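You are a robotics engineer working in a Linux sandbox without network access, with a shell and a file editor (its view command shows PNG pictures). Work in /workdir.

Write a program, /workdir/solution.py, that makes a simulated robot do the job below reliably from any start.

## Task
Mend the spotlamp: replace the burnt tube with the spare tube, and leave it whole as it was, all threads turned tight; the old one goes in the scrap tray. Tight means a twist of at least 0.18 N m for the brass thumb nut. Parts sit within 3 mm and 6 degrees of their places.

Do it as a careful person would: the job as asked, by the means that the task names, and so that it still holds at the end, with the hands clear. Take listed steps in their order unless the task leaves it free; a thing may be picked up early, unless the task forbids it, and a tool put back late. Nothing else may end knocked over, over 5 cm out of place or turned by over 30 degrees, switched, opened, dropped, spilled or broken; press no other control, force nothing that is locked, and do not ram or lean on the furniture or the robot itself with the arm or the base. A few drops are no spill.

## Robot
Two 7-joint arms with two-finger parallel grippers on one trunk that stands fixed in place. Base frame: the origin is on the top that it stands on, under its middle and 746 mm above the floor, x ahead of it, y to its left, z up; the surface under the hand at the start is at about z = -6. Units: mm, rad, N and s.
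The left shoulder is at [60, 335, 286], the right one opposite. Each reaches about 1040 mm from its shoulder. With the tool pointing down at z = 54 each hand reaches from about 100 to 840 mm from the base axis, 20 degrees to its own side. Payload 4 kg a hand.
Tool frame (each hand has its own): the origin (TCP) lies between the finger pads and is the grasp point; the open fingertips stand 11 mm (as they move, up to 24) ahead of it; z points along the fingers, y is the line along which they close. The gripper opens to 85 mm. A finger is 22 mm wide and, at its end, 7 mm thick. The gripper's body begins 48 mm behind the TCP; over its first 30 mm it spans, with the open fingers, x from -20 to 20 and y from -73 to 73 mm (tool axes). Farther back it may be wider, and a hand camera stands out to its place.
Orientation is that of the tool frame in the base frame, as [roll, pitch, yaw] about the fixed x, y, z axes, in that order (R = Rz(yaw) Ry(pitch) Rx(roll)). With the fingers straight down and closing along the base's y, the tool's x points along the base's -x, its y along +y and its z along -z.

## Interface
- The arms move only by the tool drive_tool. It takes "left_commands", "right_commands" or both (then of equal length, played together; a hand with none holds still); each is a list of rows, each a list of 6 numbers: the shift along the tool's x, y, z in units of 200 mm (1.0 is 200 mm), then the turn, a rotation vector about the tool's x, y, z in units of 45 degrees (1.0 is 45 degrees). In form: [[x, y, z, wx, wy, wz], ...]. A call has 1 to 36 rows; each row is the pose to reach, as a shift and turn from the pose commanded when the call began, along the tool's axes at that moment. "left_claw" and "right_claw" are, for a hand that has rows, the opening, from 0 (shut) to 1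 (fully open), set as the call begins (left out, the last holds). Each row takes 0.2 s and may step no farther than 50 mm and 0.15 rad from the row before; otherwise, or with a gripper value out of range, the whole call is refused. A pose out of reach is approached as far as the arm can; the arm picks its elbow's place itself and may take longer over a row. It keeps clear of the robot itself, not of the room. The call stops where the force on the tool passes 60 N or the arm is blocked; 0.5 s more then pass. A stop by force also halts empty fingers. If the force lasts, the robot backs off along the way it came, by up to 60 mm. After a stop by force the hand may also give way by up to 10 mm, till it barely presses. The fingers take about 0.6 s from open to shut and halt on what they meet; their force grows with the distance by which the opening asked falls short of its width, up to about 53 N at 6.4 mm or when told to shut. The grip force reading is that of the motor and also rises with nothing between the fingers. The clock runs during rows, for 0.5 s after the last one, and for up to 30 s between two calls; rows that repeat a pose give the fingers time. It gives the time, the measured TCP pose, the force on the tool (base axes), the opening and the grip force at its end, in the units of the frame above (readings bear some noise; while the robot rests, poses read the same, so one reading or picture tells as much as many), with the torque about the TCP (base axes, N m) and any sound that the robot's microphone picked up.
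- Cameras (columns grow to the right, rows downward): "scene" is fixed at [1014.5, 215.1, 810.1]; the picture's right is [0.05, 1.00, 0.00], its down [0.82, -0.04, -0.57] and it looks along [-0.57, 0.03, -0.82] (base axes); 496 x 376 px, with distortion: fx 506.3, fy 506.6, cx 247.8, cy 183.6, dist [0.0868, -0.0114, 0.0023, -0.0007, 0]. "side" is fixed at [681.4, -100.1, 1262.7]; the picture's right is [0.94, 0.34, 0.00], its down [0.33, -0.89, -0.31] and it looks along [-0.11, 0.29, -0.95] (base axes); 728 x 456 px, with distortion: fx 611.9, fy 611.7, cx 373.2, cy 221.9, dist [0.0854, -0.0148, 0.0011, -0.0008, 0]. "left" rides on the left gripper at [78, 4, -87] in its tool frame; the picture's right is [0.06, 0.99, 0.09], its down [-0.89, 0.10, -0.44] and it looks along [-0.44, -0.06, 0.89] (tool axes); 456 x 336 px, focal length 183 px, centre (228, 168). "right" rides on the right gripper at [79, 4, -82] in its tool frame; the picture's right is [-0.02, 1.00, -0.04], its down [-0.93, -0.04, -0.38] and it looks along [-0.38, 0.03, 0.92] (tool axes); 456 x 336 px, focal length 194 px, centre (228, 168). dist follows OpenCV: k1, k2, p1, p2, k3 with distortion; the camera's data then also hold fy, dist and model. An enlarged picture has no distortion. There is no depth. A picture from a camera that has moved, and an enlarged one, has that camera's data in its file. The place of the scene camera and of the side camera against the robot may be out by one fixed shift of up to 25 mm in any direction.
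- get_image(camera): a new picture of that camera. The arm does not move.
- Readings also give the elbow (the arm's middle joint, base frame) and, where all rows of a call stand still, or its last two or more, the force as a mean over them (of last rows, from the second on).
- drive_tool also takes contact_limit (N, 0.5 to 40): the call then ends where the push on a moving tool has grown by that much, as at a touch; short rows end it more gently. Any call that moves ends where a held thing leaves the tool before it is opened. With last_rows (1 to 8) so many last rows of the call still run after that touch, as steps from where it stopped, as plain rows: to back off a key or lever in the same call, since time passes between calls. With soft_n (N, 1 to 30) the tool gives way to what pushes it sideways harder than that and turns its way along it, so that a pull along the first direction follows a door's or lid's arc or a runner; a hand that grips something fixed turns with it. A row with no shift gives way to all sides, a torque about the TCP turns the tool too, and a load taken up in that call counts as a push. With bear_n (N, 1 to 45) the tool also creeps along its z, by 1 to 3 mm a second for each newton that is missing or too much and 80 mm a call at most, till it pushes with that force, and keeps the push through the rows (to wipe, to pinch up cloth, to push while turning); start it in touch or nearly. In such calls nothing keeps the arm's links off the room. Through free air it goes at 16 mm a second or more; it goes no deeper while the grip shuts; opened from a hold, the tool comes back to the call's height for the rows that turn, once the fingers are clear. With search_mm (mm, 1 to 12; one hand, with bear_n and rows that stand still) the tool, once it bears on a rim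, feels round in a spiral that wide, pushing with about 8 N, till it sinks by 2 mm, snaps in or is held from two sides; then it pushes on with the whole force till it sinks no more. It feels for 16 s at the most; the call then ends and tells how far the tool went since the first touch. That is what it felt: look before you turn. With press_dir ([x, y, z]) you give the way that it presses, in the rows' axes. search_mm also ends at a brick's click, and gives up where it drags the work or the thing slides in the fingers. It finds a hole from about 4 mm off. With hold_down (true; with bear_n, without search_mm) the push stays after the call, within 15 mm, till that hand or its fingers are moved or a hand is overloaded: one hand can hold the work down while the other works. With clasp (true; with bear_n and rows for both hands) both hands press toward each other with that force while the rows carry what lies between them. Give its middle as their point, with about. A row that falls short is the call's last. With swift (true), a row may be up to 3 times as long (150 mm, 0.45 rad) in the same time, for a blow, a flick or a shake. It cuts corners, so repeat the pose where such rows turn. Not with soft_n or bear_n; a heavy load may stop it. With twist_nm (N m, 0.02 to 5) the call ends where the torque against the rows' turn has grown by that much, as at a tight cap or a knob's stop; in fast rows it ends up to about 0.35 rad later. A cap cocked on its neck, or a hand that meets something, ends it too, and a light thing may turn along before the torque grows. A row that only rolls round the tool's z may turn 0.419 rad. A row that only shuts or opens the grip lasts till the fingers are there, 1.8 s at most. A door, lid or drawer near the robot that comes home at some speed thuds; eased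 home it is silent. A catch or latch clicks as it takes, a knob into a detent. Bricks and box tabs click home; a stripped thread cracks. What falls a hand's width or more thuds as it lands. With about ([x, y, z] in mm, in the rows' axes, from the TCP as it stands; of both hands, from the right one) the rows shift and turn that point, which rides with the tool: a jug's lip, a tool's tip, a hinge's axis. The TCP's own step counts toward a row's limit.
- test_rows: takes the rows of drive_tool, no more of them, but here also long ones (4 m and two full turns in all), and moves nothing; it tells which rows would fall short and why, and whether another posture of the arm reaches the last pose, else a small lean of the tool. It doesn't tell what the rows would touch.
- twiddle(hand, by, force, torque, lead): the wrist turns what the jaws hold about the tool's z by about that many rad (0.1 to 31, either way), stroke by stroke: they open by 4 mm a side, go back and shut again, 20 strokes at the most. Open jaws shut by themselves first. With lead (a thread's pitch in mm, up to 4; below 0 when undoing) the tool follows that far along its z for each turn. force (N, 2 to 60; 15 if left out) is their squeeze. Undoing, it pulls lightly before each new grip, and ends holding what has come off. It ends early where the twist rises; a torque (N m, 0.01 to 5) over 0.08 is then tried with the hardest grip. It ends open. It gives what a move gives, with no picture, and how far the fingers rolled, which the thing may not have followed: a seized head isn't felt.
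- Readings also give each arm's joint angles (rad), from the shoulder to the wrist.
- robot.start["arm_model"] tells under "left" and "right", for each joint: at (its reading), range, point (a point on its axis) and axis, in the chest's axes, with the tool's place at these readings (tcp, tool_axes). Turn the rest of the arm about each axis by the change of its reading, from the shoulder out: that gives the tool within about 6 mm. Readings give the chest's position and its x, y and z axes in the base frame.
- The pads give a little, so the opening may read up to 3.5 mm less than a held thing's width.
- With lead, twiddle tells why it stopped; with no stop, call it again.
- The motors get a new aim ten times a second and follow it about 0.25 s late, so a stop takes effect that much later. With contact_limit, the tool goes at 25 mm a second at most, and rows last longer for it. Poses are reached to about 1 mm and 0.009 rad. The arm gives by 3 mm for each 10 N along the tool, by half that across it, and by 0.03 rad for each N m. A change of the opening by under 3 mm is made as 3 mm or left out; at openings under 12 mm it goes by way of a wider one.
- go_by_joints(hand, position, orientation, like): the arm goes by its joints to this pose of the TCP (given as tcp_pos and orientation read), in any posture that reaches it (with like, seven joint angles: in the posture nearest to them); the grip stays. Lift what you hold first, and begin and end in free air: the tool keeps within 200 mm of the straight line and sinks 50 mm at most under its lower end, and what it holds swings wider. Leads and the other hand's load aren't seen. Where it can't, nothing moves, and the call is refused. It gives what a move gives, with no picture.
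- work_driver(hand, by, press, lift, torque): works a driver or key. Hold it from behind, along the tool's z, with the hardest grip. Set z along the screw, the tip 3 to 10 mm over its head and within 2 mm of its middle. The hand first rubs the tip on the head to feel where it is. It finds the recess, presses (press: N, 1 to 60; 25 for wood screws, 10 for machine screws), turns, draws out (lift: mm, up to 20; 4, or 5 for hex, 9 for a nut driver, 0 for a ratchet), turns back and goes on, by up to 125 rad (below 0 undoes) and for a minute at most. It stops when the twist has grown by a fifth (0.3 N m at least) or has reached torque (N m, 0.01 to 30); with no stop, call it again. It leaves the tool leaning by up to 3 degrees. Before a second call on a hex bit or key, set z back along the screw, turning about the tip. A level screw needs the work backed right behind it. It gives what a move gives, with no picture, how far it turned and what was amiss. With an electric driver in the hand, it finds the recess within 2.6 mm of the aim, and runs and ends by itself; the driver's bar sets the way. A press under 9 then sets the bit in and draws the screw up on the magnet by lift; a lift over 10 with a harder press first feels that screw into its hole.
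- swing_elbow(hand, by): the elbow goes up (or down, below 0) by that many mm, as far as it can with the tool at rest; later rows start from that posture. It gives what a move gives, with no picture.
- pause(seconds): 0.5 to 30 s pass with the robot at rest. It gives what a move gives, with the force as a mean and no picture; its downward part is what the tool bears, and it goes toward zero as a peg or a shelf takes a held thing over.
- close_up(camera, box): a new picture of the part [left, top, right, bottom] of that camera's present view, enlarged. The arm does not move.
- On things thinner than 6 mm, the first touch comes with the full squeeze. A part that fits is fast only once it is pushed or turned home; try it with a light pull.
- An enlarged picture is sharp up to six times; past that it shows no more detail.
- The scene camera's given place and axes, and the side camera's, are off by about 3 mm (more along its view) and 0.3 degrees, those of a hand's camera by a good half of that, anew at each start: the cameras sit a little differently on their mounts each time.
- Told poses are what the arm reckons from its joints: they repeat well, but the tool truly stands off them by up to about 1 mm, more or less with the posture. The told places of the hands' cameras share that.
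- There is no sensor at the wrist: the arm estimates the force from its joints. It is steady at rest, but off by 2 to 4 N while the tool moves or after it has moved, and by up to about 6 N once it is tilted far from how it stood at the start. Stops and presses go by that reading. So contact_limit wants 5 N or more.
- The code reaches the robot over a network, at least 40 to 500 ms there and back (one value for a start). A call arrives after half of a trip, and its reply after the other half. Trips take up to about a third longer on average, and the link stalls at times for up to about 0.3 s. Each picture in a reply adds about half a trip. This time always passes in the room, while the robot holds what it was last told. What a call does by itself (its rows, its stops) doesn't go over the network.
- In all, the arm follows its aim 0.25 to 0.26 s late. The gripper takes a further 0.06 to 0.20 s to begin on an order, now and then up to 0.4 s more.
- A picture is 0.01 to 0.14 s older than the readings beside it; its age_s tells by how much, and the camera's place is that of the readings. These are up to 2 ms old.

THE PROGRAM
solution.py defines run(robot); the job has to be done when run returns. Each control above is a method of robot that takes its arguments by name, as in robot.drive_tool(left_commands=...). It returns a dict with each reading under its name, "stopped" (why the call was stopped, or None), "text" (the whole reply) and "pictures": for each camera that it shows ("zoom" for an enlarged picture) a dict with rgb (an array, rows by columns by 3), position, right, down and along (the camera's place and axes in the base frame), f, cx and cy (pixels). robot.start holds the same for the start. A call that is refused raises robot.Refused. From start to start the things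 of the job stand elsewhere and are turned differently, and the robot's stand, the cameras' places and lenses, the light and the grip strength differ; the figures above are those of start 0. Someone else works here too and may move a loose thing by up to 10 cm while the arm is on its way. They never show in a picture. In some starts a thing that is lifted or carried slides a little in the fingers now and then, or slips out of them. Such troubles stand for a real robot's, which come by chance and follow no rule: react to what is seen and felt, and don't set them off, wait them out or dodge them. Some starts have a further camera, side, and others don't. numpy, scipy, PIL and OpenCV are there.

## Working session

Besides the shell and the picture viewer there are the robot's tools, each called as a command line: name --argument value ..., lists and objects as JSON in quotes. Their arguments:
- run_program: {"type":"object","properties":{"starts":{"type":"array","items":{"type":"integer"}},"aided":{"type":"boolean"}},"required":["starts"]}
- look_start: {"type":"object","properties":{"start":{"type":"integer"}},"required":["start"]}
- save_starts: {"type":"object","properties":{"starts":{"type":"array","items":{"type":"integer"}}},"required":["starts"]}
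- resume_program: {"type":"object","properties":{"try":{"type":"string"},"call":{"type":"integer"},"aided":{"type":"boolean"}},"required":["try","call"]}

Start 0 reads:
time_s: 0.0
left_tcp_pos: [469.0, 496.0, 352.7]
left_orientation: [-3.141, 0.0, 3.142]
left_wrist_force: [-0.1, -0.2, 0.1]
left_wrist_torque: [0.03, -0.02, -0.02]
left_grip_width: 85.2
left_grasp_force: 0.0
left_joint angles: [0.049, 0.337, 0.642, 1.356, -0.199, 1.513, -2.564]
left_elbow: [203.0, 330.1, 682.1]
right_tcp_pos: [368.9, 71.0, 283.6]
right_orientation: [-3.141, 0.0, -3.141]
right_wrist_force: [0.0, 0.0, -0.1]
right_wrist_torque: [0.03, -0.01, 0.01]
right_grip_width: 85.2
right_grasp_force: 0.1
right_joint angles: [0.911, 0.49, -0.002, 1.283, 0.0, 1.367, 2.229]
right_elbow: [185.8, -176.9, 656.9]
chest position: [-0.0, -0.0, 285.8]
chest axes: [[1.0, -0.0001, 0.0], [0.0001, 1.0, 0.0], [0.0, 0.0, 1.0]]
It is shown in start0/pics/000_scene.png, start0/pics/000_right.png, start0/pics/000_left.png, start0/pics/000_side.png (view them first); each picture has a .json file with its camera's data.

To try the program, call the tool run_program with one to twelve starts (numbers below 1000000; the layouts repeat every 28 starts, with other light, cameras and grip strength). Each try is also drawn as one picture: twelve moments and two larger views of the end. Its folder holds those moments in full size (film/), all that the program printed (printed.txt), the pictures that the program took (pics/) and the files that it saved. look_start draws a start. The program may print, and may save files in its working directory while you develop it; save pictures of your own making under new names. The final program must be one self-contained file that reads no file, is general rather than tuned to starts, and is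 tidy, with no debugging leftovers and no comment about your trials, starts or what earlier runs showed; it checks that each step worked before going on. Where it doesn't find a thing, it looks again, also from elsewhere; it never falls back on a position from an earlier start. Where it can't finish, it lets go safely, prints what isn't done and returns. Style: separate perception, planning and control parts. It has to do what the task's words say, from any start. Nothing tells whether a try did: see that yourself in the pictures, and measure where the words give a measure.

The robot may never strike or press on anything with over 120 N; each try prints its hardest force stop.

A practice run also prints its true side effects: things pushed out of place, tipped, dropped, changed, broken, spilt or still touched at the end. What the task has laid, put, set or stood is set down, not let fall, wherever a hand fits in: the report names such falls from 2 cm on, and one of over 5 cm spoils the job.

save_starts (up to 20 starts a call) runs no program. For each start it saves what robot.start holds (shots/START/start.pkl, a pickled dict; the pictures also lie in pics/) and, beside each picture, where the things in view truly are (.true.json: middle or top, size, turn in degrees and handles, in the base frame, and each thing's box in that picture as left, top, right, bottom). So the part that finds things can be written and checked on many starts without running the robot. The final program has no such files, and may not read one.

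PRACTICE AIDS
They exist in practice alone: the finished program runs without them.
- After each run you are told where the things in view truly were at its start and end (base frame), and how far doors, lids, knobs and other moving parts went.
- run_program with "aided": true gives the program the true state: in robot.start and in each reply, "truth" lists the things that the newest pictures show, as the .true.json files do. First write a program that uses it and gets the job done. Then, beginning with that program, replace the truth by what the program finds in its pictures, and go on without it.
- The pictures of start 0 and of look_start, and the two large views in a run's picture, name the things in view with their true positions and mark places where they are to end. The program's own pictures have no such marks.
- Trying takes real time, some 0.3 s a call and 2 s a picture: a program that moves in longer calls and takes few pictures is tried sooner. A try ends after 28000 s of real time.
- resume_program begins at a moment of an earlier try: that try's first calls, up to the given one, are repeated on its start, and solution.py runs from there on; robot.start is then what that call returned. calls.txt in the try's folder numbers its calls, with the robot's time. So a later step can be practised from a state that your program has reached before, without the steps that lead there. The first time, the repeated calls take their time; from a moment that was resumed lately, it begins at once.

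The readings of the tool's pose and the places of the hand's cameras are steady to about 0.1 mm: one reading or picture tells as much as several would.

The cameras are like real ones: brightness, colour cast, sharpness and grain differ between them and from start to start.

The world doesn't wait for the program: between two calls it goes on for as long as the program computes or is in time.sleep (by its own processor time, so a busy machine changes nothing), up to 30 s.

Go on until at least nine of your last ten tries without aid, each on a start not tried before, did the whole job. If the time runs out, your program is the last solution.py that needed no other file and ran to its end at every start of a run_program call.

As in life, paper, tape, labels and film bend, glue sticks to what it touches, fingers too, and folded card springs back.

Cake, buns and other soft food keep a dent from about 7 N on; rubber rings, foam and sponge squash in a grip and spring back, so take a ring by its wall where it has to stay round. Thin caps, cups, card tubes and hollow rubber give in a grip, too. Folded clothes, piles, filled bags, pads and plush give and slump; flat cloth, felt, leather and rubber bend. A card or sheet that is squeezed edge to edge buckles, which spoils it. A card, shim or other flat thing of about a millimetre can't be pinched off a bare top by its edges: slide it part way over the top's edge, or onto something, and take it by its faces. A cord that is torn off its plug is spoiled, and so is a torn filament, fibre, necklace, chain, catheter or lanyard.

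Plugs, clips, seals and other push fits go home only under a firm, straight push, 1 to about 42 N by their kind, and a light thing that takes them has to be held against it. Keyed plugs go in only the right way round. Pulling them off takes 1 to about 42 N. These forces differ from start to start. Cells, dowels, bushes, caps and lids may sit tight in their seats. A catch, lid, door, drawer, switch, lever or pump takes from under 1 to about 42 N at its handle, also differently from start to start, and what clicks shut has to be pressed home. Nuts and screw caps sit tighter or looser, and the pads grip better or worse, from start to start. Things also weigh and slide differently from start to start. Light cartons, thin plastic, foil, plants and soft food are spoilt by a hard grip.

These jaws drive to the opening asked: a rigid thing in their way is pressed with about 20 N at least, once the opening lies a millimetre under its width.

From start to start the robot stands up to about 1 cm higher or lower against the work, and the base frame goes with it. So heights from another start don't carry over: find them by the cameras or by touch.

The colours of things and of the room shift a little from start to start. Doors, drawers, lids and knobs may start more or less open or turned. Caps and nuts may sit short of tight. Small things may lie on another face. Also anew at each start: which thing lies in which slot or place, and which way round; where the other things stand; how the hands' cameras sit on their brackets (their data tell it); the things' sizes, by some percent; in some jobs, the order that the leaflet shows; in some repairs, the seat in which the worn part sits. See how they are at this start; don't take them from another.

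```bash
cd /workdir && ls -laR . | head -50 && for f in start0/pics/*.json; do echo $f; cat $f; echo; done; nproc; free -g; python3 -V
```

```text
.:
total 16
drwxr-xr-x  4 agent agent 4096 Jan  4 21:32 .
drwxr-xr-x 22 root  root  4096 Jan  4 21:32 ..
drwxr-xr-x  2 agent agent 4096 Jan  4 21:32 pics
drwxr-xr-x  3 agent agent 4096 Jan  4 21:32 start0

./pics:
total 8
drwxr-xr-x 2 agent agent 4096 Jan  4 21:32 .
drwxr-xr-x 4 agent agent 4096 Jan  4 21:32 ..

./start0:
total 12
drwxr-xr-x 3 agent agent 4096 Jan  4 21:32 .
drwxr-xr-x 4 agent agent 4096 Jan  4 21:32 ..
drwxr-xr-x 2 agent agent 4096 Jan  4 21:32 pics

./start0/pics:
total 1268
drwxr-xr-x 2 agent agent   4096 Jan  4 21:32 .
drwxr-xr-x 3 agent agent   4096 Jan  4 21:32 ..
-rw-r--r-- 1 agent agent    197 Jan  1  1970 000_left.json
-rw-r--r-- 1 agent agent 254010 Jan  1  1970 000_left.png
-rw-r--r-- 1 agent agent    194 Jan  1  1970 000_right.json
-rw-r--r-- 1 agent agent 237949 Jan  1  1970 000_right.png
-rw-r--r-- 1 agent agent    274 Jan  1  1970 000_scene.json
-rw-r--r-- 1 agent agent 293957 Jan  1  1970 000_scene.png
-rw-r--r-- 1 agent agent    275 Jan  1  1970 000_side.json
-rw-r--r-- 1 agent agent 476020 Jan  1  1970 000_side.png
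start0/pics/000_left.json
{"position": [390.3, 500.4, 438.8], "right": [-0.0626, 0.9937, -0.0929], "down": [0.8947, 0.0972, 0.4359], "along": [0.4422, -0.0559, -0.8952], "f": 183.4, "cx": 228.0, "cy": 168.0, "age_s": 0.113}
start0/pics/000_right.json
{"position": [289.3, 75.6, 365.1], "right": [0.0213, 0.9989, 0.0428], "down": [0.9255, -0.0359, 0.3772], "along": [0.3783, 0.0316, -0.9252], "f": 194.3, "cx": 228.0, "cy": 168.0, "age_s": 0.104}
start0/pics/000_scene.json
{"position": [1014.5, 215.1, 810.1], "right": [0.0515, 0.9987, 0.0], "down": [0.8197, -0.0422, -0.5712], "along": [-0.5704, 0.0294, -0.8208], "f": 506.3, "cx": 247.8, "cy": 183.6, "fy": 506.6, "dist": [0.0868, -0.0114, 0.0023, -0.0007, 0], "model": "radial", "age_s": 0.108}
start0/pics/000_side.json
{"position": [681.4, -100.1, 1262.7], "right": [0.9387, 0.3446, 0.0], "down": [0.3275, -0.8921, -0.3113], "along": [-0.1073, 0.2922, -0.9503], "f": 611.9, "cx": 373.2, "cy": 221.9, "fy": 611.7, "dist": [0.0854, -0.0148, 0.0011, -0.0008, 0], "model": "radial", "age_s": 0.131}
2
               total        used        free      shared  buff/cache   available
Mem:               3           0           3           0           0           3
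Swap:              0           0           0
Python 3.13.15
```

View /workdir/start0/pics/000_scene.png

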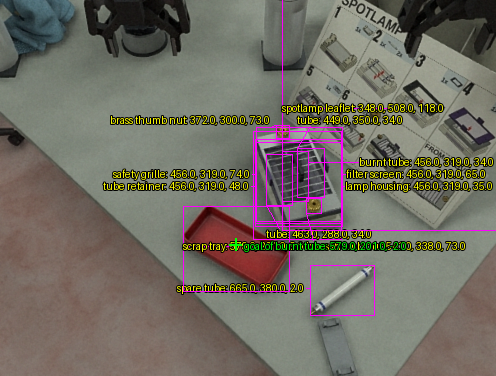

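View /workdir/start0/pics/000_side.png

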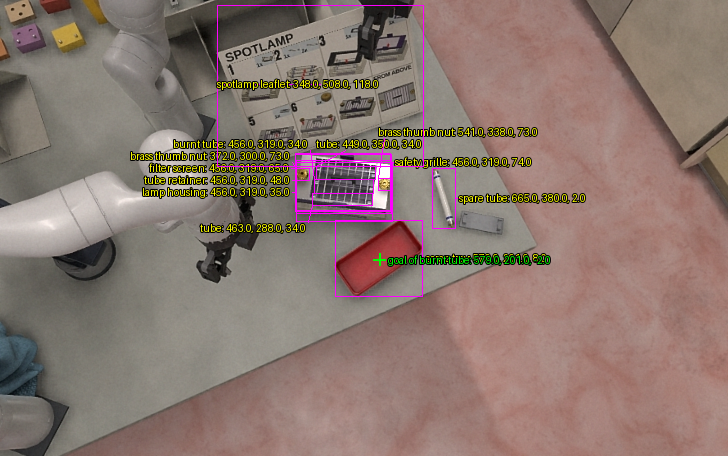

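View /workdir/start0/pics/000_right.png

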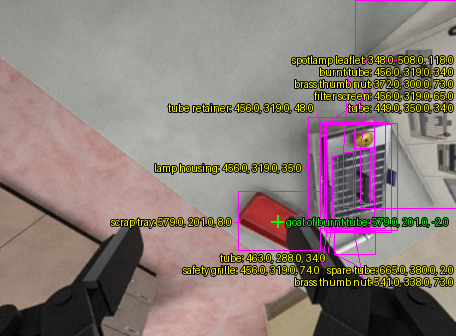

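View /workdir/start0/pics/000_left.png

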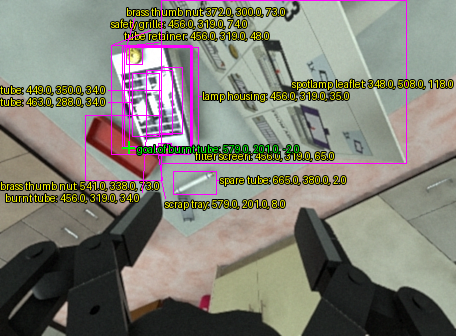

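save_starts --starts '[0,1,2,3,4,5,6,7,8,9,10,11,12,13,14,15,16,17,18,19]'

```text
shots/0: start.pkl, pics/000_scene.true.json, pics/000_right.true.json, pics/000_left.true.json, pics/000_side.true.json
shots/1: start.pkl, pics/000_scene.true.json, pics/000_right.true.json, pics/000_left.true.json, pics/000_side.true.json
shots/2: start.pkl, pics/000_scene.true.json, pics/000_right.true.json, pics/000_left.true.json, pics/000_side.true.json
shots/3: start.pkl, pics/000_scene.true.json, pics/000_right.true.json, pics/000_left.true.json, pics/000_side.true.json
shots/4: start.pkl, pics/000_scene.true.json, pics/000_right.true.json, pics/000_left.true.json, pics/000_side.true.json
shots/5: start.pkl, pics/000_scene.true.json, pics/000_right.true.json, pics/000_left.true.json, pics/000_side.true.json
shots/6: start.pkl, pics/000_scene.true.json, pics/000_right.true.json, pics/000_left.true.json, pics/000_side.true.json
shots/7: start.pkl, pics/000_scene.true.json, pics/000_right.true.json, pics/000_left.true.json, pics/000_side.true.json
shots/8: start.pkl, pics/000_scene.true.json, pics/000_right.true.json, pics/000_left.true.json, pics/000_side.true.json
shots/9: start.pkl, pics/000_scene.true.json, pics/000_right.true.json, pics/000_left.true.json, pics/000_side.true.json
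shots/10: start.pkl, pics/000_scene.true.json, pics/000_right.true.json, pics/000_left.true.json, pics/000_side.true.json
shots/11: start.pkl, pics/000_scene.true.json, pics/000_right.true.json, pics/000_left.true.json, pics/000_side.true.json
shots/12: start.pkl, pics/000_scene.true.json, pics/000_right.true.json, pics/000_left.true.json, pics/000_side.true.json
shots/13: start.pkl, pics/000_scene.true.json, pics/000_right.true.json, pics/000_left.true.json, pics/000_side.true.json
shots/14: start.pkl, pics/000_scene.true.json, pics/000_right.true.json, pics/000_left.true.json, pics/000_side.true.json
shots/15: start.pkl, pics/000_scene.true.json, pics/000_right.true.json, pics/000_left.true.json, pics/000_side.true.json
shots/16: start.pkl, pics/000_scene.true.json, pics/000_right.true.json, pics/000_left.true.json, pics/000_side.true.json
shots/17: start.pkl, pics/000_scene.true.json, pics/000_right.true.json, pics/000_left.true.json, pics/000_side.true.json
shots/18: start.pkl, pics/000_scene.true.json, pics/000_right.true.json, pics/000_left.true.json, pics/000_side.true.json
shots/19: start.pkl, pics/000_scene.true.json, pics/000_right.true.json, pics/000_left.true.json, pics/000_side.true.json
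```

```bash
cd /workdir && ls shots shots/0 shots/0/pics; cat shots/0/pics/*scene.true.json; python3 -c "
import pickle
d=pickle.load(open('shots/0/start.pkl','rb'))
for k,v in d.items():
    if k=='pictures':
        for c,p in v.items(): print(c,{a:(b if a!='rgb' else b.shape) for a,b in p.items()})
    else: print(k,v)
"; pip list 2>/dev/null
```

```text
shots:
0
1
10
11
12
13
14
15
16
17
18
19
2
3
4
5
6
7
8
9

shots/0:
pics
start.pkl

shots/0/pics:
000_left.json
000_left.png
000_left.true.json
000_right.json
000_right.png
000_right.true.json
000_scene.json
000_scene.png
000_scene.true.json
000_side.json
000_side.png
000_side.true.json
{"time_s": 0.0, "things": [{"name": "lamp housing", "centre": [456.0, 319.0, 35.0], "size": [196.0, 112.0, 81.0], "yaw": 13.0, "tilt": 0, "foot_top_z": [-6.0, 75.0], "box": [253, 131, 341, 239]}, {"name": "tube", "centre": [463.0, 288.0, 34.0], "size": [144.0, 15.0, 15.0], "yaw": 13.0, "tilt": 0, "foot_top_z": [26.0, 41.0], "box": [266, 154, 292, 205]}, {"name": "spare tube", "centre": [665.0, 380.0, 2.0], "size": [144.0, 15.0, 15.0], "yaw": -56.0, "tilt": 0, "foot_top_z": [-6.0, 9.0], "box": [310, 265, 374, 315]}, {"name": "tube", "centre": [449.0, 350.0, 34.0], "size": [144.0, 15.0, 15.0], "yaw": 13.0, "tilt": 0, "foot_top_z": [26.0, 41.0], "box": [297, 148, 324, 197]}, {"name": "tube retainer", "centre": [456.0, 319.0, 48.0], "size": [193.0, 105.0, 11.0], "yaw": 13.0, "tilt": 0, "foot_top_z": [43.0, 54.0], "box": [255, 142, 342, 226]}, {"name": "filter screen", "centre": [456.0, 319.0, 65.0], "size": [193.0, 114.0, 22.0], "yaw": 13.0, "tilt": 0, "foot_top_z": [54.0, 76.0], "box": [255, 139, 342, 223]}, {"name": "safety grille", "centre": [456.0, 319.0, 74.0], "size": [193.0, 101.0, 28.0], "yaw": 13.0, "tilt": 0, "foot_top_z": [60.0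, 88.0], "box": [256, 127, 342, 221]}, {"name": "brass thumb nut", "centre": [372.0, 300.0, 73.0], "size": [24.0, 23.0, 15.0], "yaw": -147.0, "tilt": 0, "foot_top_z": [66.0, 81.0], "box": [276, 125, 289, 138]}, {"name": "brass thumb nut", "centre": [541.0, 338.0, 73.0], "size": [24.0, 23.0, 15.0], "yaw": -134.0, "tilt": 0, "foot_top_z": [66.0, 81.0], "box": [306, 198, 321, 213]}, {"name": "burnt tube", "centre": [456.0, 319.0, 34.0], "size": [144.0, 15.0, 15.0], "yaw": 13.0, "tilt": 0, "foot_top_z": [26.0, 41.0], "box": [282, 151, 308, 201]}, {"name": "scrap", "top": [579.0, 201.0, -2.0], "size": [79.0, 172.0], "yaw": 145.0}, {"name": "spotlamp leaflet", "centre": [348.0, 508.0, 118.0], "size": [391.0, 179.0, 247.0], "yaw": 41.0, "tilt": 0, "foot_top_z": [-6.0, 241.0], "box": [282, -13, 509, 230]}, {"name": "scrap tray", "centre": [579.0, 201.0, 8.0], "size": [84.0, 178.0, 28.0], "yaw": 145.0, "tilt": 0, "foot_top_z": [-6.0, 22.0], "box": [183, 206, 289, 291]}]}stopped None
text time_s: 0.0
left_tcp_pos: [469.0, 496.0, 352.7]
left_orientation: [-3.141, 0.0, 3.142]
left_wrist_force: [-0.1, -0.2, 0.1]
left_wrist_torque: [0.03, -0.02, -0.02]
left_grip_width: 85.2
left_grasp_force: 0.0
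left_joint angles: [0.049, 0.337, 0.642, 1.356, -0.199, 1.513, -2.564]
left_elbow: [203.0, 330.1, 682.1]
right_tcp_pos: [368.9, 71.0, 283.6]
right_orientation: [-3.141, 0.0, -3.141]
right_wrist_force: [0.0, 0.0, -0.1]
right_wrist_torque: [0.03, -0.01, 0.01]
right_grip_width: 85.2
right_grasp_force: 0.1
right_joint angles: [0.911, 0.49, -0.002, 1.283, 0.0, 1.367, 2.229]
right_elbow: [185.8, -176.9, 656.9]
chest position: [-0.0, -0.0, 285.8]
chest axes: [[1.0, -0.0001, 0.0], [0.0001, 1.0, 0.0], [0.0, 0.0, 1.0]]
time_s 0.0
left_tcp_pos [469.0, 496.0, 352.7]
left_orientation [-3.141, 0.0, 3.142]
left_wrist_force [-0.1, -0.2, 0.1]
left_wrist_torque [0.03, -0.02, -0.02]
left_grip_width 85.2
left_grasp_force 0.0
left_joint angles [0.049, 0.337, 0.642, 1.356, -0.199, 1.513, -2.564]
left_elbow [203.0, 330.1, 682.1]
right_tcp_pos [368.9, 71.0, 283.6]
right_orientation [-3.141, 0.0, -3.141]
right_wrist_force [0.0, 0.0, -0.1]
right_wrist_torque [0.03, -0.01, 0.01]
right_grip_width 85.2
right_grasp_force 0.1
right_joint angles [0.911, 0.49, -0.002, 1.283, 0.0, 1.367, 2.229]
right_elbow [185.8, -176.9, 656.9]
chest position [-0.0, -0.0, 285.8]
chest axes [[1.0, -0.0001, 0.0], [0.0001, 1.0, 0.0], [0.0, 0.0, 1.0]]
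scene {'position': array([1014.5,  215.1,  810.1]), 'right': array([0.0515, 0.9987, 0.    ]), 'down': array([ 0.8197, -0.0422, -0.5712]), 'along': array([-0.5704,  0.0294, -0.8208]), 'f': 506.3, 'cx': 247.8, 'cy': 183.6, 'fy': 506.6, 'dist': array([ 0.0868, -0.0114,  0.0023, -0.0007,  0.    ]), 'model': 'radial', 'age_s': 0.108, 'rgb': (376, 496, 3)}
right {'position': array([289.3,  75.6, 365.1]), 'right': array([0.0213, 0.9989, 0.0428]), 'down': array([ 0.9255, -0.0359,  0.3772]), 'along': array([ 0.3783,  0.0316, -0.9252]), 'f': 194.3, 'cx': 228.0, 'cy': 168.0, 'age_s': 0.104, 'rgb': (336, 456, 3)}
left {'position': array([390.3, 500.4, 438.8]), 'right': array([-0.0626,  0.9937, -0.0929]), 'down': array([0.8947, 0.0972, 0.4359]), 'along': array([ 0.4422, -0.0559, -0.8952]), 'f': 183.4, 'cx': 228.0, 'cy': 168.0, 'age_s': 0.113, 'rgb': (336, 456, 3)}
side {'position': array([ 681.4, -100.1, 1262.7]), 'right': array([0.9387, 0.3446, 0.    ]), 'down': array([ 0.3275, -0.8921, -0.3113]), 'along': array([-0.1073,  0.2922, -0.9503]), 'f': 611.9, 'cx': 373.2, 'cy': 221.9, 'fy': 611.7, 'dist': array([ 0.0854, -0.0148,  0.0011, -0.0008,  0.    ]), 'model': 'radial', 'age_s': 0.131, 'rgb': (456, 728, 3)}
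arm_model {'left': {'at': [0.04852, 0.3365, 0.64176, 1.35647, -0.19862, 1.5125, -2.56441], 'range': [[-3.05433, 3.05433], [-2.19911, 2.19911], [-3.05433, 3.05433], [0.03491, 2.53073], [-3.05433, 3.05433], [-2.04204, 2.04204], [-3.05433, 3.05433]], 'point': [[60.0, 330.0, -128.3], [60.3, 335.4, 0.0], [130.0, 338.4, 198.6], [202.7, 329.7, 395.9], [380.4, 438.0, 382.6], [469.1, 495.6, 376.5], [469.2, 495.6, 209.1]], 'axis': [[0.0, 0.0, -1.0], [0.0485, 0.9988, 0.0], [0.3298, -0.016, 0.9439], [-0.5255, 0.8275, 0.1976], [0.8365, 0.5449, -0.0578], [-0.5458, 0.8379, 0.0006], [0.0001, 0.0008, -1.0]], 'slides': [False, False, False, False, False, False, False], 'tcp': [469.2, 495.7, 67.0], 'tool_axes': [[-1.0, -0.0002, -0.0001], [-0.0002, 1.0, 0.0008], [0.0001, 0.0008, -1.0]]}, 'right': {'at': [0.91054, 0.49114, -0.0014, 1.28369, 0.0, 1.36642, 2.22931], 'range': [[-3.05433, 3.05433], [-2.19911, 2.19911], [-3.05433, 3.05433], [0.03491, 2.53073], [-3.05433, 3.05433], [-2.04204, 2.04204], [-3.05433, 3.05433]], 'point': [[60.0, -330.0, -128.3], [64.2, -333.3, 0.0], [130.1, -258.8, 185.5], [186.0, -176.5, 371.0], [305.9, -11.2, 328.8], [369.2, 70.9, 307.3], [369.1, 71.1, 139.9]], 'axis': [[0.0, 0.0, 1.0], [-0.7899, 0.6133, 0.0], [-0.2893, -0.3726, -0.8818], [-0.7906, 0.6123, 0.0006], [-0.5995, -0.7743, 0.2027], [-0.7906, 0.6123, 0.0006], [0.0002, -0.0006, 1.0]], 'slides': [False, False, False, False, False, False, False], 'tcp': [369.0, 71.2, -2.2], 'tool_axes': [[-1.0, 0.0005, 0.0002], [0.0005, 1.0, 0.0006], [-0.0002, 0.0006, -1.0]]}}
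```

```bash
cd /workdir && mkdir -p dev view && python3 -c "
import cv2,numpy,scipy;print(cv2.__version__,numpy.__version__,scipy.__version__)
import importlib
for m in ['sklearn','torch','matplotlib','skimage','numba']:
    try: importlib.import_module(m);print(m,'ok')
    except Exception as e: print(m,'no')
"; which gcc cc; cat > dev/summ.py <<'E'
import pickle,json,glob,sys,numpy as np
for s in map(int,sys.argv[1:]):
    d=pickle.load(open(f'shots/{s}/start.pkl','rb'))
    print('==',s,d['left_tcp_pos'],d['right_tcp_pos'],list(d['pictures']),d['pictures']['scene']['position'],d['pictures']['scene']['f'],d['pictures']['scene']['rgb'].shape,d['pictures']['left']['f'],d['pictures']['left']['rgb'].shape)
    seen=set()
    for f in glob.glob(f'shots/{s}/pics/*.true.json'):
        for t in json.load(open(f))['things']:
            k=(t['name'],tuple(t.get('centre',t.get('top'))))
            if k in seen: continue
            seen.add(k)
            print('   ',t['name'],k[1],t['size'],t['yaw'],t.get('tilt'),t.get('foot_top_z'), {a:b for a,b in t.items() if a not in('name','centre','top','size','yaw','tilt','foot_top_z','box')} or '')
E
python3 dev/summ.py 1 2 3 4
cat > dev/mont.py <<'E'
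import sys,cv2,numpy as np
out=sys.argv[1];cols=int(sys.argv[2]);sc=float(sys.argv[3]);fs=sys.argv[4:]
ims=[cv2.imread(f) for f in fs]
h=max(i.shape[0] for i in ims);w=max(i.shape[1] for i in ims)
rows=(len(ims)+cols-1)//cols
M=np.zeros((rows*h,cols*w,3),np.uint8)
for k,i in enumerate(ims):
    r,c=divmod(k,cols);M[r*h:r*h+i.shape[0],c*w:c*w+i.shape[1]]=i
if sc!=1:M=cv2.resize(M,None,fx=sc,fy=sc,interpolation=cv2.INTER_AREA if sc<1 else cv2.INTER_CUBIC)
cv2.imwrite(out,M)
E
python3 dev/mont.py view/a.png 4 1 $(for i in 0 1 2 3 4 5 6 7 8 9 10 11; do echo shots/$i/pics/000_scene.png; done)
```

```text
4.12.0 2.3.5 1.16.1
sklearn no
torch no
matplotlib no
skimage no
numba no
== 1 [401.8, 438.1, 308.8] [373.8, 43.2, 297.9] ['scene', 'right', 'left', 'side'] [1136.5  450.1  798.3] 436.6 (376, 496, 3) 189.8 (336, 456, 3)
    lamp housing (473.0, 382.0, 35.0) [196.0, 112.0, 81.0] 44.0 0 [-6.0, 75.0] 
    tube (495.0, 359.0, 34.0) [144.0, 15.0, 15.0] 44.0 0 [26.0, 41.0] 
    spare tube (729.0, 273.0, 2.0) [144.0, 15.0, 15.0] 29.0 0 [-6.0, 9.0] 
    tube (451.0, 404.0, 34.0) [144.0, 15.0, 15.0] 44.0 0 [26.0, 41.0] 
    tube retainer (473.0, 382.0, 48.0) [192.0, 104.0, 11.0] 44.0 0 [43.0, 54.0] 
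    filter screen (473.0, 382.0, 65.0) [192.0, 114.0, 22.0] 44.0 0 [54.0, 76.0] 
    safety grille (473.0, 382.0, 73.0) [192.0, 101.0, 28.0] 44.0 0 [59.0, 87.0] 
    brass thumb nut (411.0, 321.0, 71.0) [24.0, 23.0, 15.0] 44.0 0 [64.0, 79.0] 
    brass thumb nut (536.0, 442.0, 71.0) [24.0, 23.0, 15.0] 44.0 0 [64.0, 79.0] 
    burnt tube (473.0, 382.0, 34.0) [144.0, 15.0, 15.0] 44.0 0 [26.0, 41.0] 
    scrap (655.0, 559.0, -2.0) [78.0, 172.0] -87.0 None None 
    spotlamp leaflet (362.0, 527.0, 122.0) [403.0, 185.0, 255.0] 50.0 0 [-6.0, 249.0] 
    ointment mill leaflet (143.0, 632.0, 122.0) [403.0, 185.0, 255.0] -129.0 0 [-6.0, 249.0] 
    scrap tray (655.0, 559.0, 8.0) [84.0, 177.0, 28.0] -87.0 0 [-6.0, 22.0] 
== 2 [408.5, 431.0, 344.3] [374.4, 36.4, 342.2] ['scene', 'right', 'left', 'side'] [1194.4  470.1  584.4] 398.4 (376, 496, 3) 181.8 (336, 456, 3)
    lamp housing (490.0, 303.0, 32.0) [197.0, 112.0, 81.0] 114.0 0 [-9.0, 72.0] 
    tube (519.0, 316.0, 31.0) [144.0, 15.0, 15.0] 114.0 1 [23.0, 38.0] 
    spare tube (748.0, 321.0, -1.0) [144.0, 15.0, 15.0] 16.0 0 [-9.0, 6.0] 
    tube (461.0, 291.0, 31.0) [144.0, 15.0, 15.0] 114.0 1 [23.0, 38.0] 
    tube retainer (490.0, 303.0, 45.0) [193.0, 105.0, 11.0] 114.0 0 [40.0, 51.0] 
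    filter screen (490.0, 303.0, 62.0) [193.0, 114.0, 22.0] 114.0 0 [51.0, 73.0] 
    safety grille (490.0, 303.0, 71.0) [193.0, 101.0, 28.0] 114.0 0 [56.0, 85.0] 
    brass thumb nut (525.0, 224.0, 70.0) [24.0, 23.0, 15.0] 107.0 0 [62.0, 77.0] 
    brass thumb nut (454.0, 383.0, 69.0) [24.0, 23.0, 15.0] 114.0 0 [61.0, 76.0] 
    burnt tube (490.0, 303.0, 31.0) [144.0, 15.0, 15.0] 114.0 1 [23.0, 38.0] 
    scrap (628.0, 483.0, -5.0) [79.0, 172.0] 60.0 None None 
    spotlamp leaflet (345.0, 535.0, 117.0) [398.0, 183.0, 251.0] 38.0 0 [-9.0, 243.0] 
    scrap tray (628.0, 483.0, 5.0) [84.0, 178.0, 28.0] 60.0 0 [-9.0, 19.0] 
== 3 [506.6, 506.5, 306.8] [376.1, 14.7, 364.6] ['scene', 'right', 'left', 'side'] [1506.   457.3  862.2] 516.5 (376, 496, 3) 186.2 (336, 456, 3)
    lamp housing (542.0, 249.0, 39.0) [195.0, 111.0, 81.0] 39.0 0 [-1.0, 80.0] 
    tube (561.0, 224.0, 38.0) [143.0, 15.0, 15.0] 39.0 0 [31.0, 46.0] 
    spare tube (807.0, 370.0, 19.0) [143.0, 15.0, 15.0] 72.0 6 [11.0, 28.0] 
    tube (522.0, 274.0, 38.0) [143.0, 15.0, 15.0] 39.0 0 [31.0, 46.0] 
    tube retainer (542.0, 249.0, 53.0) [191.0, 104.0, 11.0] 39.0 0 [47.0, 58.0] 
    filter screen (542.0, 249.0, 70.0) [191.0, 113.0, 22.0] 39.0 0 [58.0, 81.0] 
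    safety grille (542.0, 249.0, 78.0) [191.0, 100.0, 28.0] 39.0 0 [64.0, 92.0] 
    brass thumb nut (474.0, 195.0, 76.0) [24.0, 23.0, 15.0] 39.0 0 [69.0, 83.0] 
    brass thumb nut (609.0, 303.0, 76.0) [24.0, 23.0, 15.0] -154.0 0 [69.0, 84.0] 
    burnt tube (542.0, 249.0, 38.0) [143.0, 15.0, 15.0] 39.0 0 [31.0, 46.0] 
    scrap (678.0, 439.0, 3.0) [78.0, 171.0] 53.0 None None 
    spotlamp leaflet (414.0, 532.0, 137.0) [438.0, 201.0, 277.0] 42.0 0 [-1.0, 276.0] 
    scrap tray (678.0, 439.0, 13.0) [84.0, 176.0, 28.0] 53.0 0 [-1.0, 27.0] 
    tube rest (808.0, 369.0, 9.0) [93.0, 37.0, 20.0] 72.0 0 [-1.0, 19.0] 
== 4 [438.7, 448.4, 306.2] [375.4, -12.9, 266.7] ['scene', 'right', 'left', 'side'] [1728.   396.2 1174.4] 516.5 (376, 496, 3) 196.1 (336, 456, 3)
    lamp housing (594.0, 207.0, 36.0) [195.0, 111.0, 81.0] 20.0 0 [-5.0, 76.0] 
    tube (605.0, 177.0, 35.0) [143.0, 15.0, 15.0] 20.0 0 [27.0, 42.0] 
    spare tube (548.0, 390.0, 3.0) [143.0, 15.0, 15.0] 28.0 0 [-5.0, 10.0] 
    tube (583.0, 237.0, 35.0) [143.0, 15.0, 15.0] 20.0 0 [27.0, 42.0] 
    tube retainer (594.0, 207.0, 49.0) [191.0, 104.0, 11.0] 20.0 0 [44.0, 55.0] 
    filter screen (594.0, 207.0, 66.0) [191.0, 113.0, 22.0] 20.0 0 [55.0, 77.0] 
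    safety grille (594.0, 207.0, 74.0) [191.0, 100.0, 28.0] 20.0 0 [60.0, 88.0] 
    brass thumb nut (513.0, 177.0, 72.0) [24.0, 23.0, 15.0] 20.0 0 [65.0, 80.0] 
    brass thumb nut (675.0, 236.0, 72.0) [24.0, 23.0, 15.0] 20.0 0 [65.0, 80.0] 
    burnt tube (594.0, 207.0, 35.0) [143.0, 15.0, 15.0] 20.0 0 [27.0, 42.0] 
    scrap (715.0, 446.0, -1.0) [78.0, 171.0] 48.0 None None 
    spotlamp leaflet (390.0, 488.0, 119.0) [392.0, 180.0, 248.0] 37.0 0 [-5.0, 243.0] 
    ointment mill leaflet (165.0, 613.0, 119.0) [392.0, 180.0, 248.0] -137.0 0 [-5.0, 243.0] 
    scrap tray (715.0, 446.0, 9.0) [84.0, 176.0, 28.0] 48.0 0 [-5.0, 23.0] which: no gcc in (/usr/local/sbin:/usr/local/bin:/usr/sbin:/usr/bin:/sbin:/bin)
which: no cc in (/usr/local/sbin:/usr/local/bin:/usr/sbin:/usr/bin:/sbin:/bin)
```

View /workdir/view/a.png

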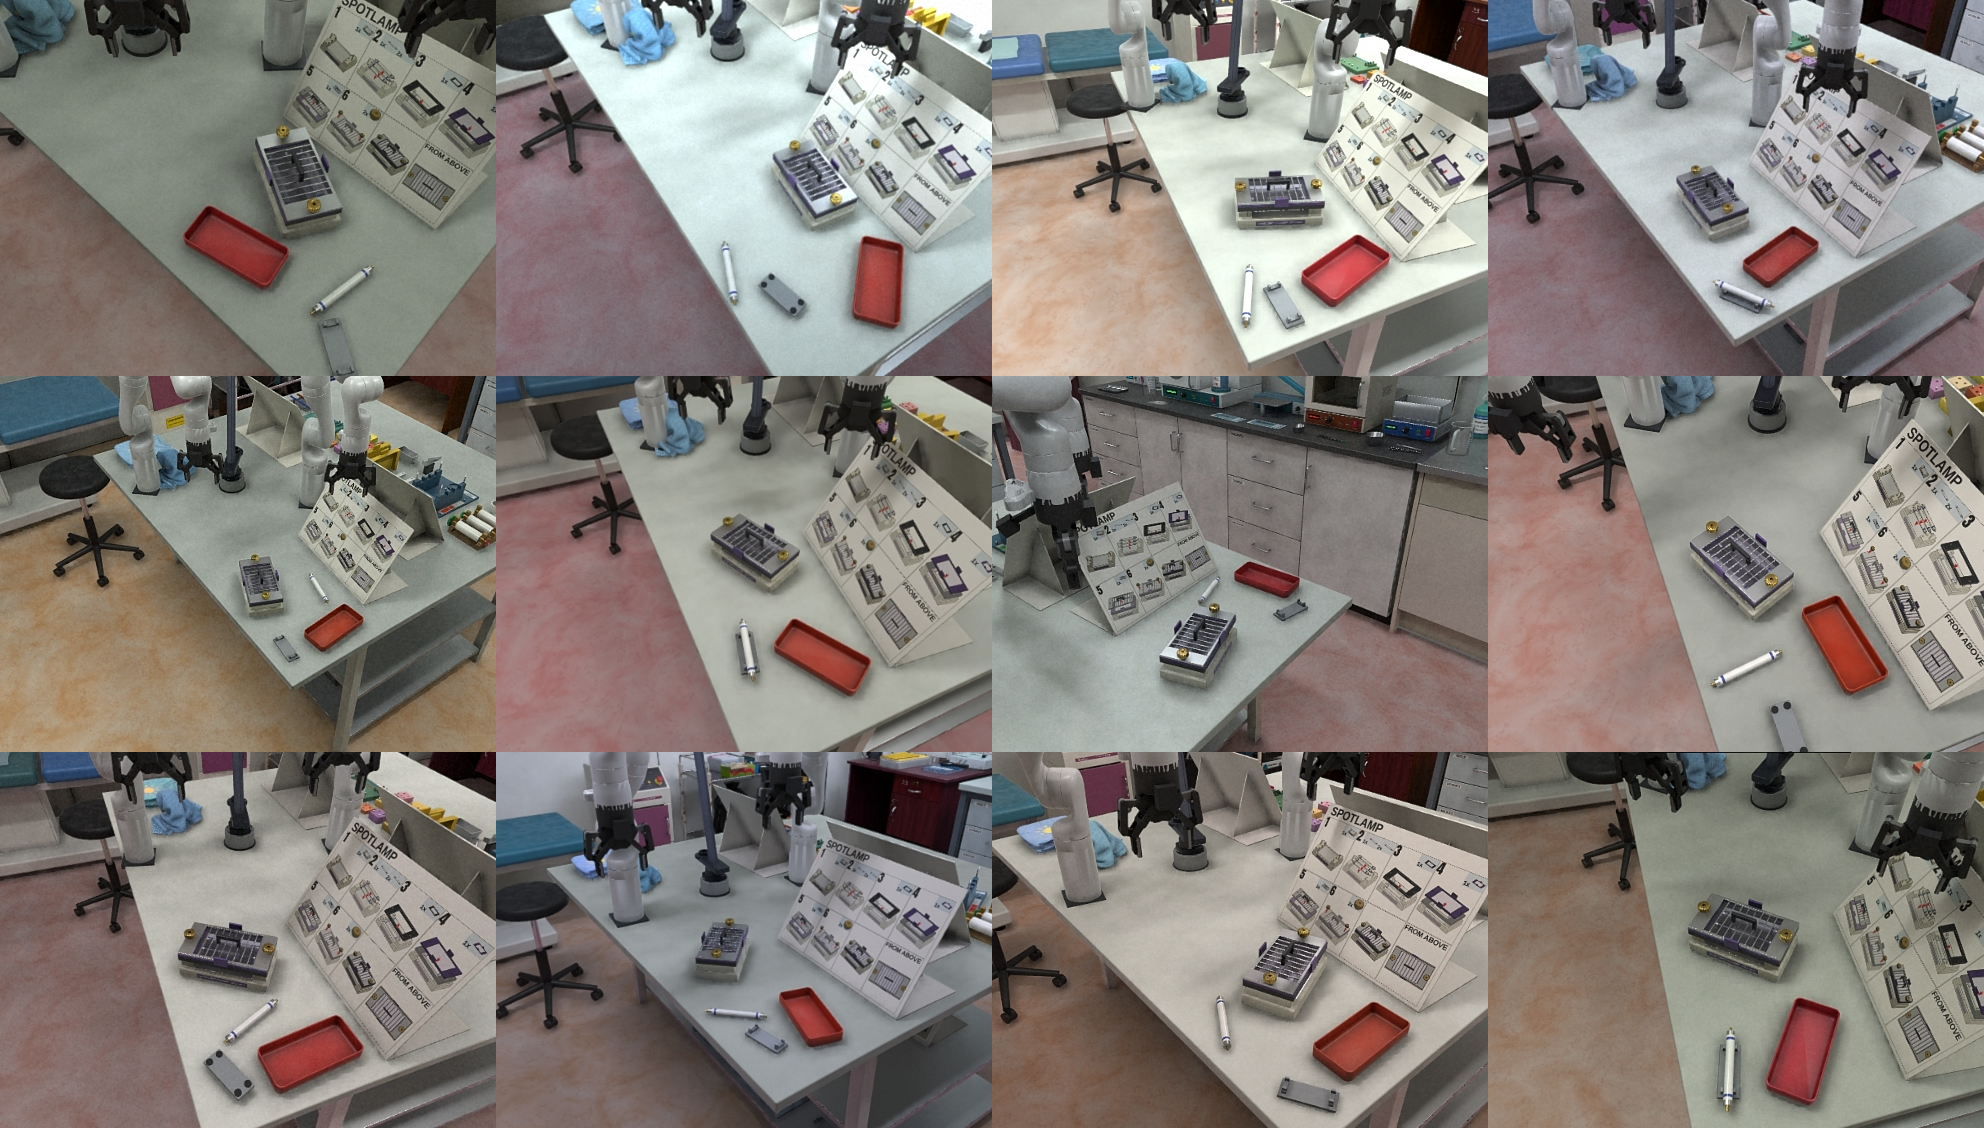

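save_starts --starts '[20,21,22,23,24,25,26,27,28,29,30,31,32,33,34,35,36,37,38,39]'

```text
shots/20: start.pkl, pics/000_scene.true.json, pics/000_right.true.json, pics/000_left.true.json, pics/000_side.true.json
shots/21: start.pkl, pics/000_scene.true.json, pics/000_right.true.json, pics/000_left.true.json, pics/000_side.true.json
shots/22: start.pkl, pics/000_scene.true.json, pics/000_right.true.json, pics/000_left.true.json, pics/000_side.true.json
shots/23: start.pkl, pics/000_scene.true.json, pics/000_right.true.json, pics/000_left.true.json, pics/000_side.true.json
shots/24: start.pkl, pics/000_scene.true.json, pics/000_right.true.json, pics/000_left.true.json, pics/000_side.true.json
shots/25: start.pkl, pics/000_scene.true.json, pics/000_right.true.json, pics/000_left.true.json, pics/000_side.true.json
shots/26: start.pkl, pics/000_scene.true.json, pics/000_right.true.json, pics/000_left.true.json, pics/000_side.true.json
shots/27: start.pkl, pics/000_scene.true.json, pics/000_right.true.json, pics/000_left.true.json, pics/000_side.true.json
shots/28: start.pkl, pics/000_scene.true.json, pics/000_right.true.json, pics/000_left.true.json, pics/000_side.true.json
shots/29: start.pkl, pics/000_scene.true.json, pics/000_right.true.json, pics/000_left.true.json, pics/000_side.true.json
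shots/30: start.pkl, pics/000_scene.true.json, pics/000_right.true.json, pics/000_left.true.json, pics/000_side.true.json
shots/31: start.pkl, pics/000_scene.true.json, pics/000_right.true.json, pics/000_left.true.json, pics/000_side.true.json
shots/32: start.pkl, pics/000_scene.true.json, pics/000_right.true.json, pics/000_left.true.json, pics/000_side.true.json
shots/33: start.pkl, pics/000_scene.true.json, pics/000_right.true.json, pics/000_left.true.json, pics/000_side.true.json
shots/34: start.pkl, pics/000_scene.true.json, pics/000_right.true.json, pics/000_left.true.json, pics/000_side.true.json
shots/35: start.pkl, pics/000_scene.true.json, pics/000_right.true.json, pics/000_left.true.json, pics/000_side.true.json
shots/36: start.pkl, pics/000_scene.true.json, pics/000_right.true.json, pics/000_left.true.json, pics/000_side.true.json
shots/37: start.pkl, pics/000_scene.true.json, pics/000_right.true.json, pics/000_left.true.json, pics/000_side.true.json
shots/38: start.pkl, pics/000_scene.true.json, pics/000_right.true.json, pics/000_left.true.json, pics/000_side.true.json
shots/39: start.pkl, pics/000_scene.true.json, pics/000_right.true.json, pics/000_left.true.json, pics/000_side.true.json
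```

```bash
cd /workdir && cat > dev/summ2.py <<'E'
import pickle,json,glob,sys,numpy as np
def things(s):
    seen={}
    for f in glob.glob(f'/workdir/shots/{s}/pics/*.true.json'):
        for t in json.load(open(f))['things']:
            seen[(t['name'],tuple(t.get('centre',t.get('top'))))]=t
    return list(seen.values())
if __name__=='__main__':
  for s in map(int,sys.argv[1:]):
    d=pickle.load(open(f'shots/{s}/start.pkl','rb'))
    T=things(s);g=lambda n:[t for t in T if t['name']==n]
    h=g('lamp housing')[0];b=g('burnt tube');sp=g('spare tube')[0];tr=g('scrap tray')[0]
    a=np.radians(h['yaw']);v=np.array([-np.sin(a),np.cos(a),0])
    I=lambda x:[int(i) for i in x]
    print(s,'S' if 'side' in d['pictures'] else '-','H',I(h['centre']),int(h['yaw']),I(h['size']),'b',[int((np.array(x['centre'])-h['centre'])@v) for x in b],'sp',I(sp['centre']),int(sp['yaw']),sp['tilt'],'tr',I(tr['centre'][:2]),int(tr['yaw']),'nz',[int(n['centre'][2]-h['foot_top_z'][0]) for n in g('brass thumb nut')],'lf',I(g('spotlamp leaflet')[0]['centre'][:2]),[int(g(n)[0]['centre'][2]-h['foot_top_z'][0]) for n in ['tube retainer','filter screen','safety grille'] if g(n)],[t['name'] for t in T if t['name'] not in ('lamp housing','tube','spare tube','burnt tube','scrap','scrap tray','brass thumb nut','spotlamp leaflet','tube retainer','filter screen','safety grille','ointment mill leaflet')])
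E
python3 dev/summ2.py $(seq 0 39); python3 dev/mont.py view/a.png 4 1 $(for i in $(seq 12 27); do echo shots/$i/pics/000_scene.png; done)
```

```text
0 S H [456, 319, 35] 13 [196, 112, 81] b [0] sp [665, 380, 2] -56 0 tr [579, 201] 145 nz [79, 79] lf [348, 508] [54, 71, 80] []
1 S H [473, 382, 35] 44 [196, 112, 81] b [0] sp [729, 273, 2] 29 0 tr [655, 559] -87 nz [77, 77] lf [362, 527] [54, 71, 79] []
2 S H [490, 303, 32] 114 [197, 112, 81] b [0] sp [748, 321, -1] 16 0 tr [628, 483] 60 nz [79, 78] lf [345, 535] [54, 71, 80] []
3 S H [542, 249, 39] 39 [195, 111, 81] b [0] sp [807, 370, 19] 72 6 tr [678, 439] 53 nz [77, 77] lf [414, 532] [54, 71, 79] ['tube rest']
4 S H [594, 207, 36] 20 [195, 111, 81] b [0] sp [548, 390, 3] 28 0 tr [715, 446] 48 nz [77, 77] lf [390, 488] [54, 71, 79] []
5 S H [540, 129, 34] 62 [203, 116, 84] b [0] sp [807, 181, 13] -156 11 tr [782, 331] 160 nz [80, 82] lf [530, 435] [56, 74, 82] []Traceback (most recent call last):
  File "/workdir/dev/summ2.py", line 12, in <module>
    h=g('lamp housing')[0];b=g('burnt tube');sp=g('spare tube')[0];tr=g('scrap tray')[0]
                                                                      ~~~~~~~~~~~~~~~^^^
IndexError: list index out of range
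```

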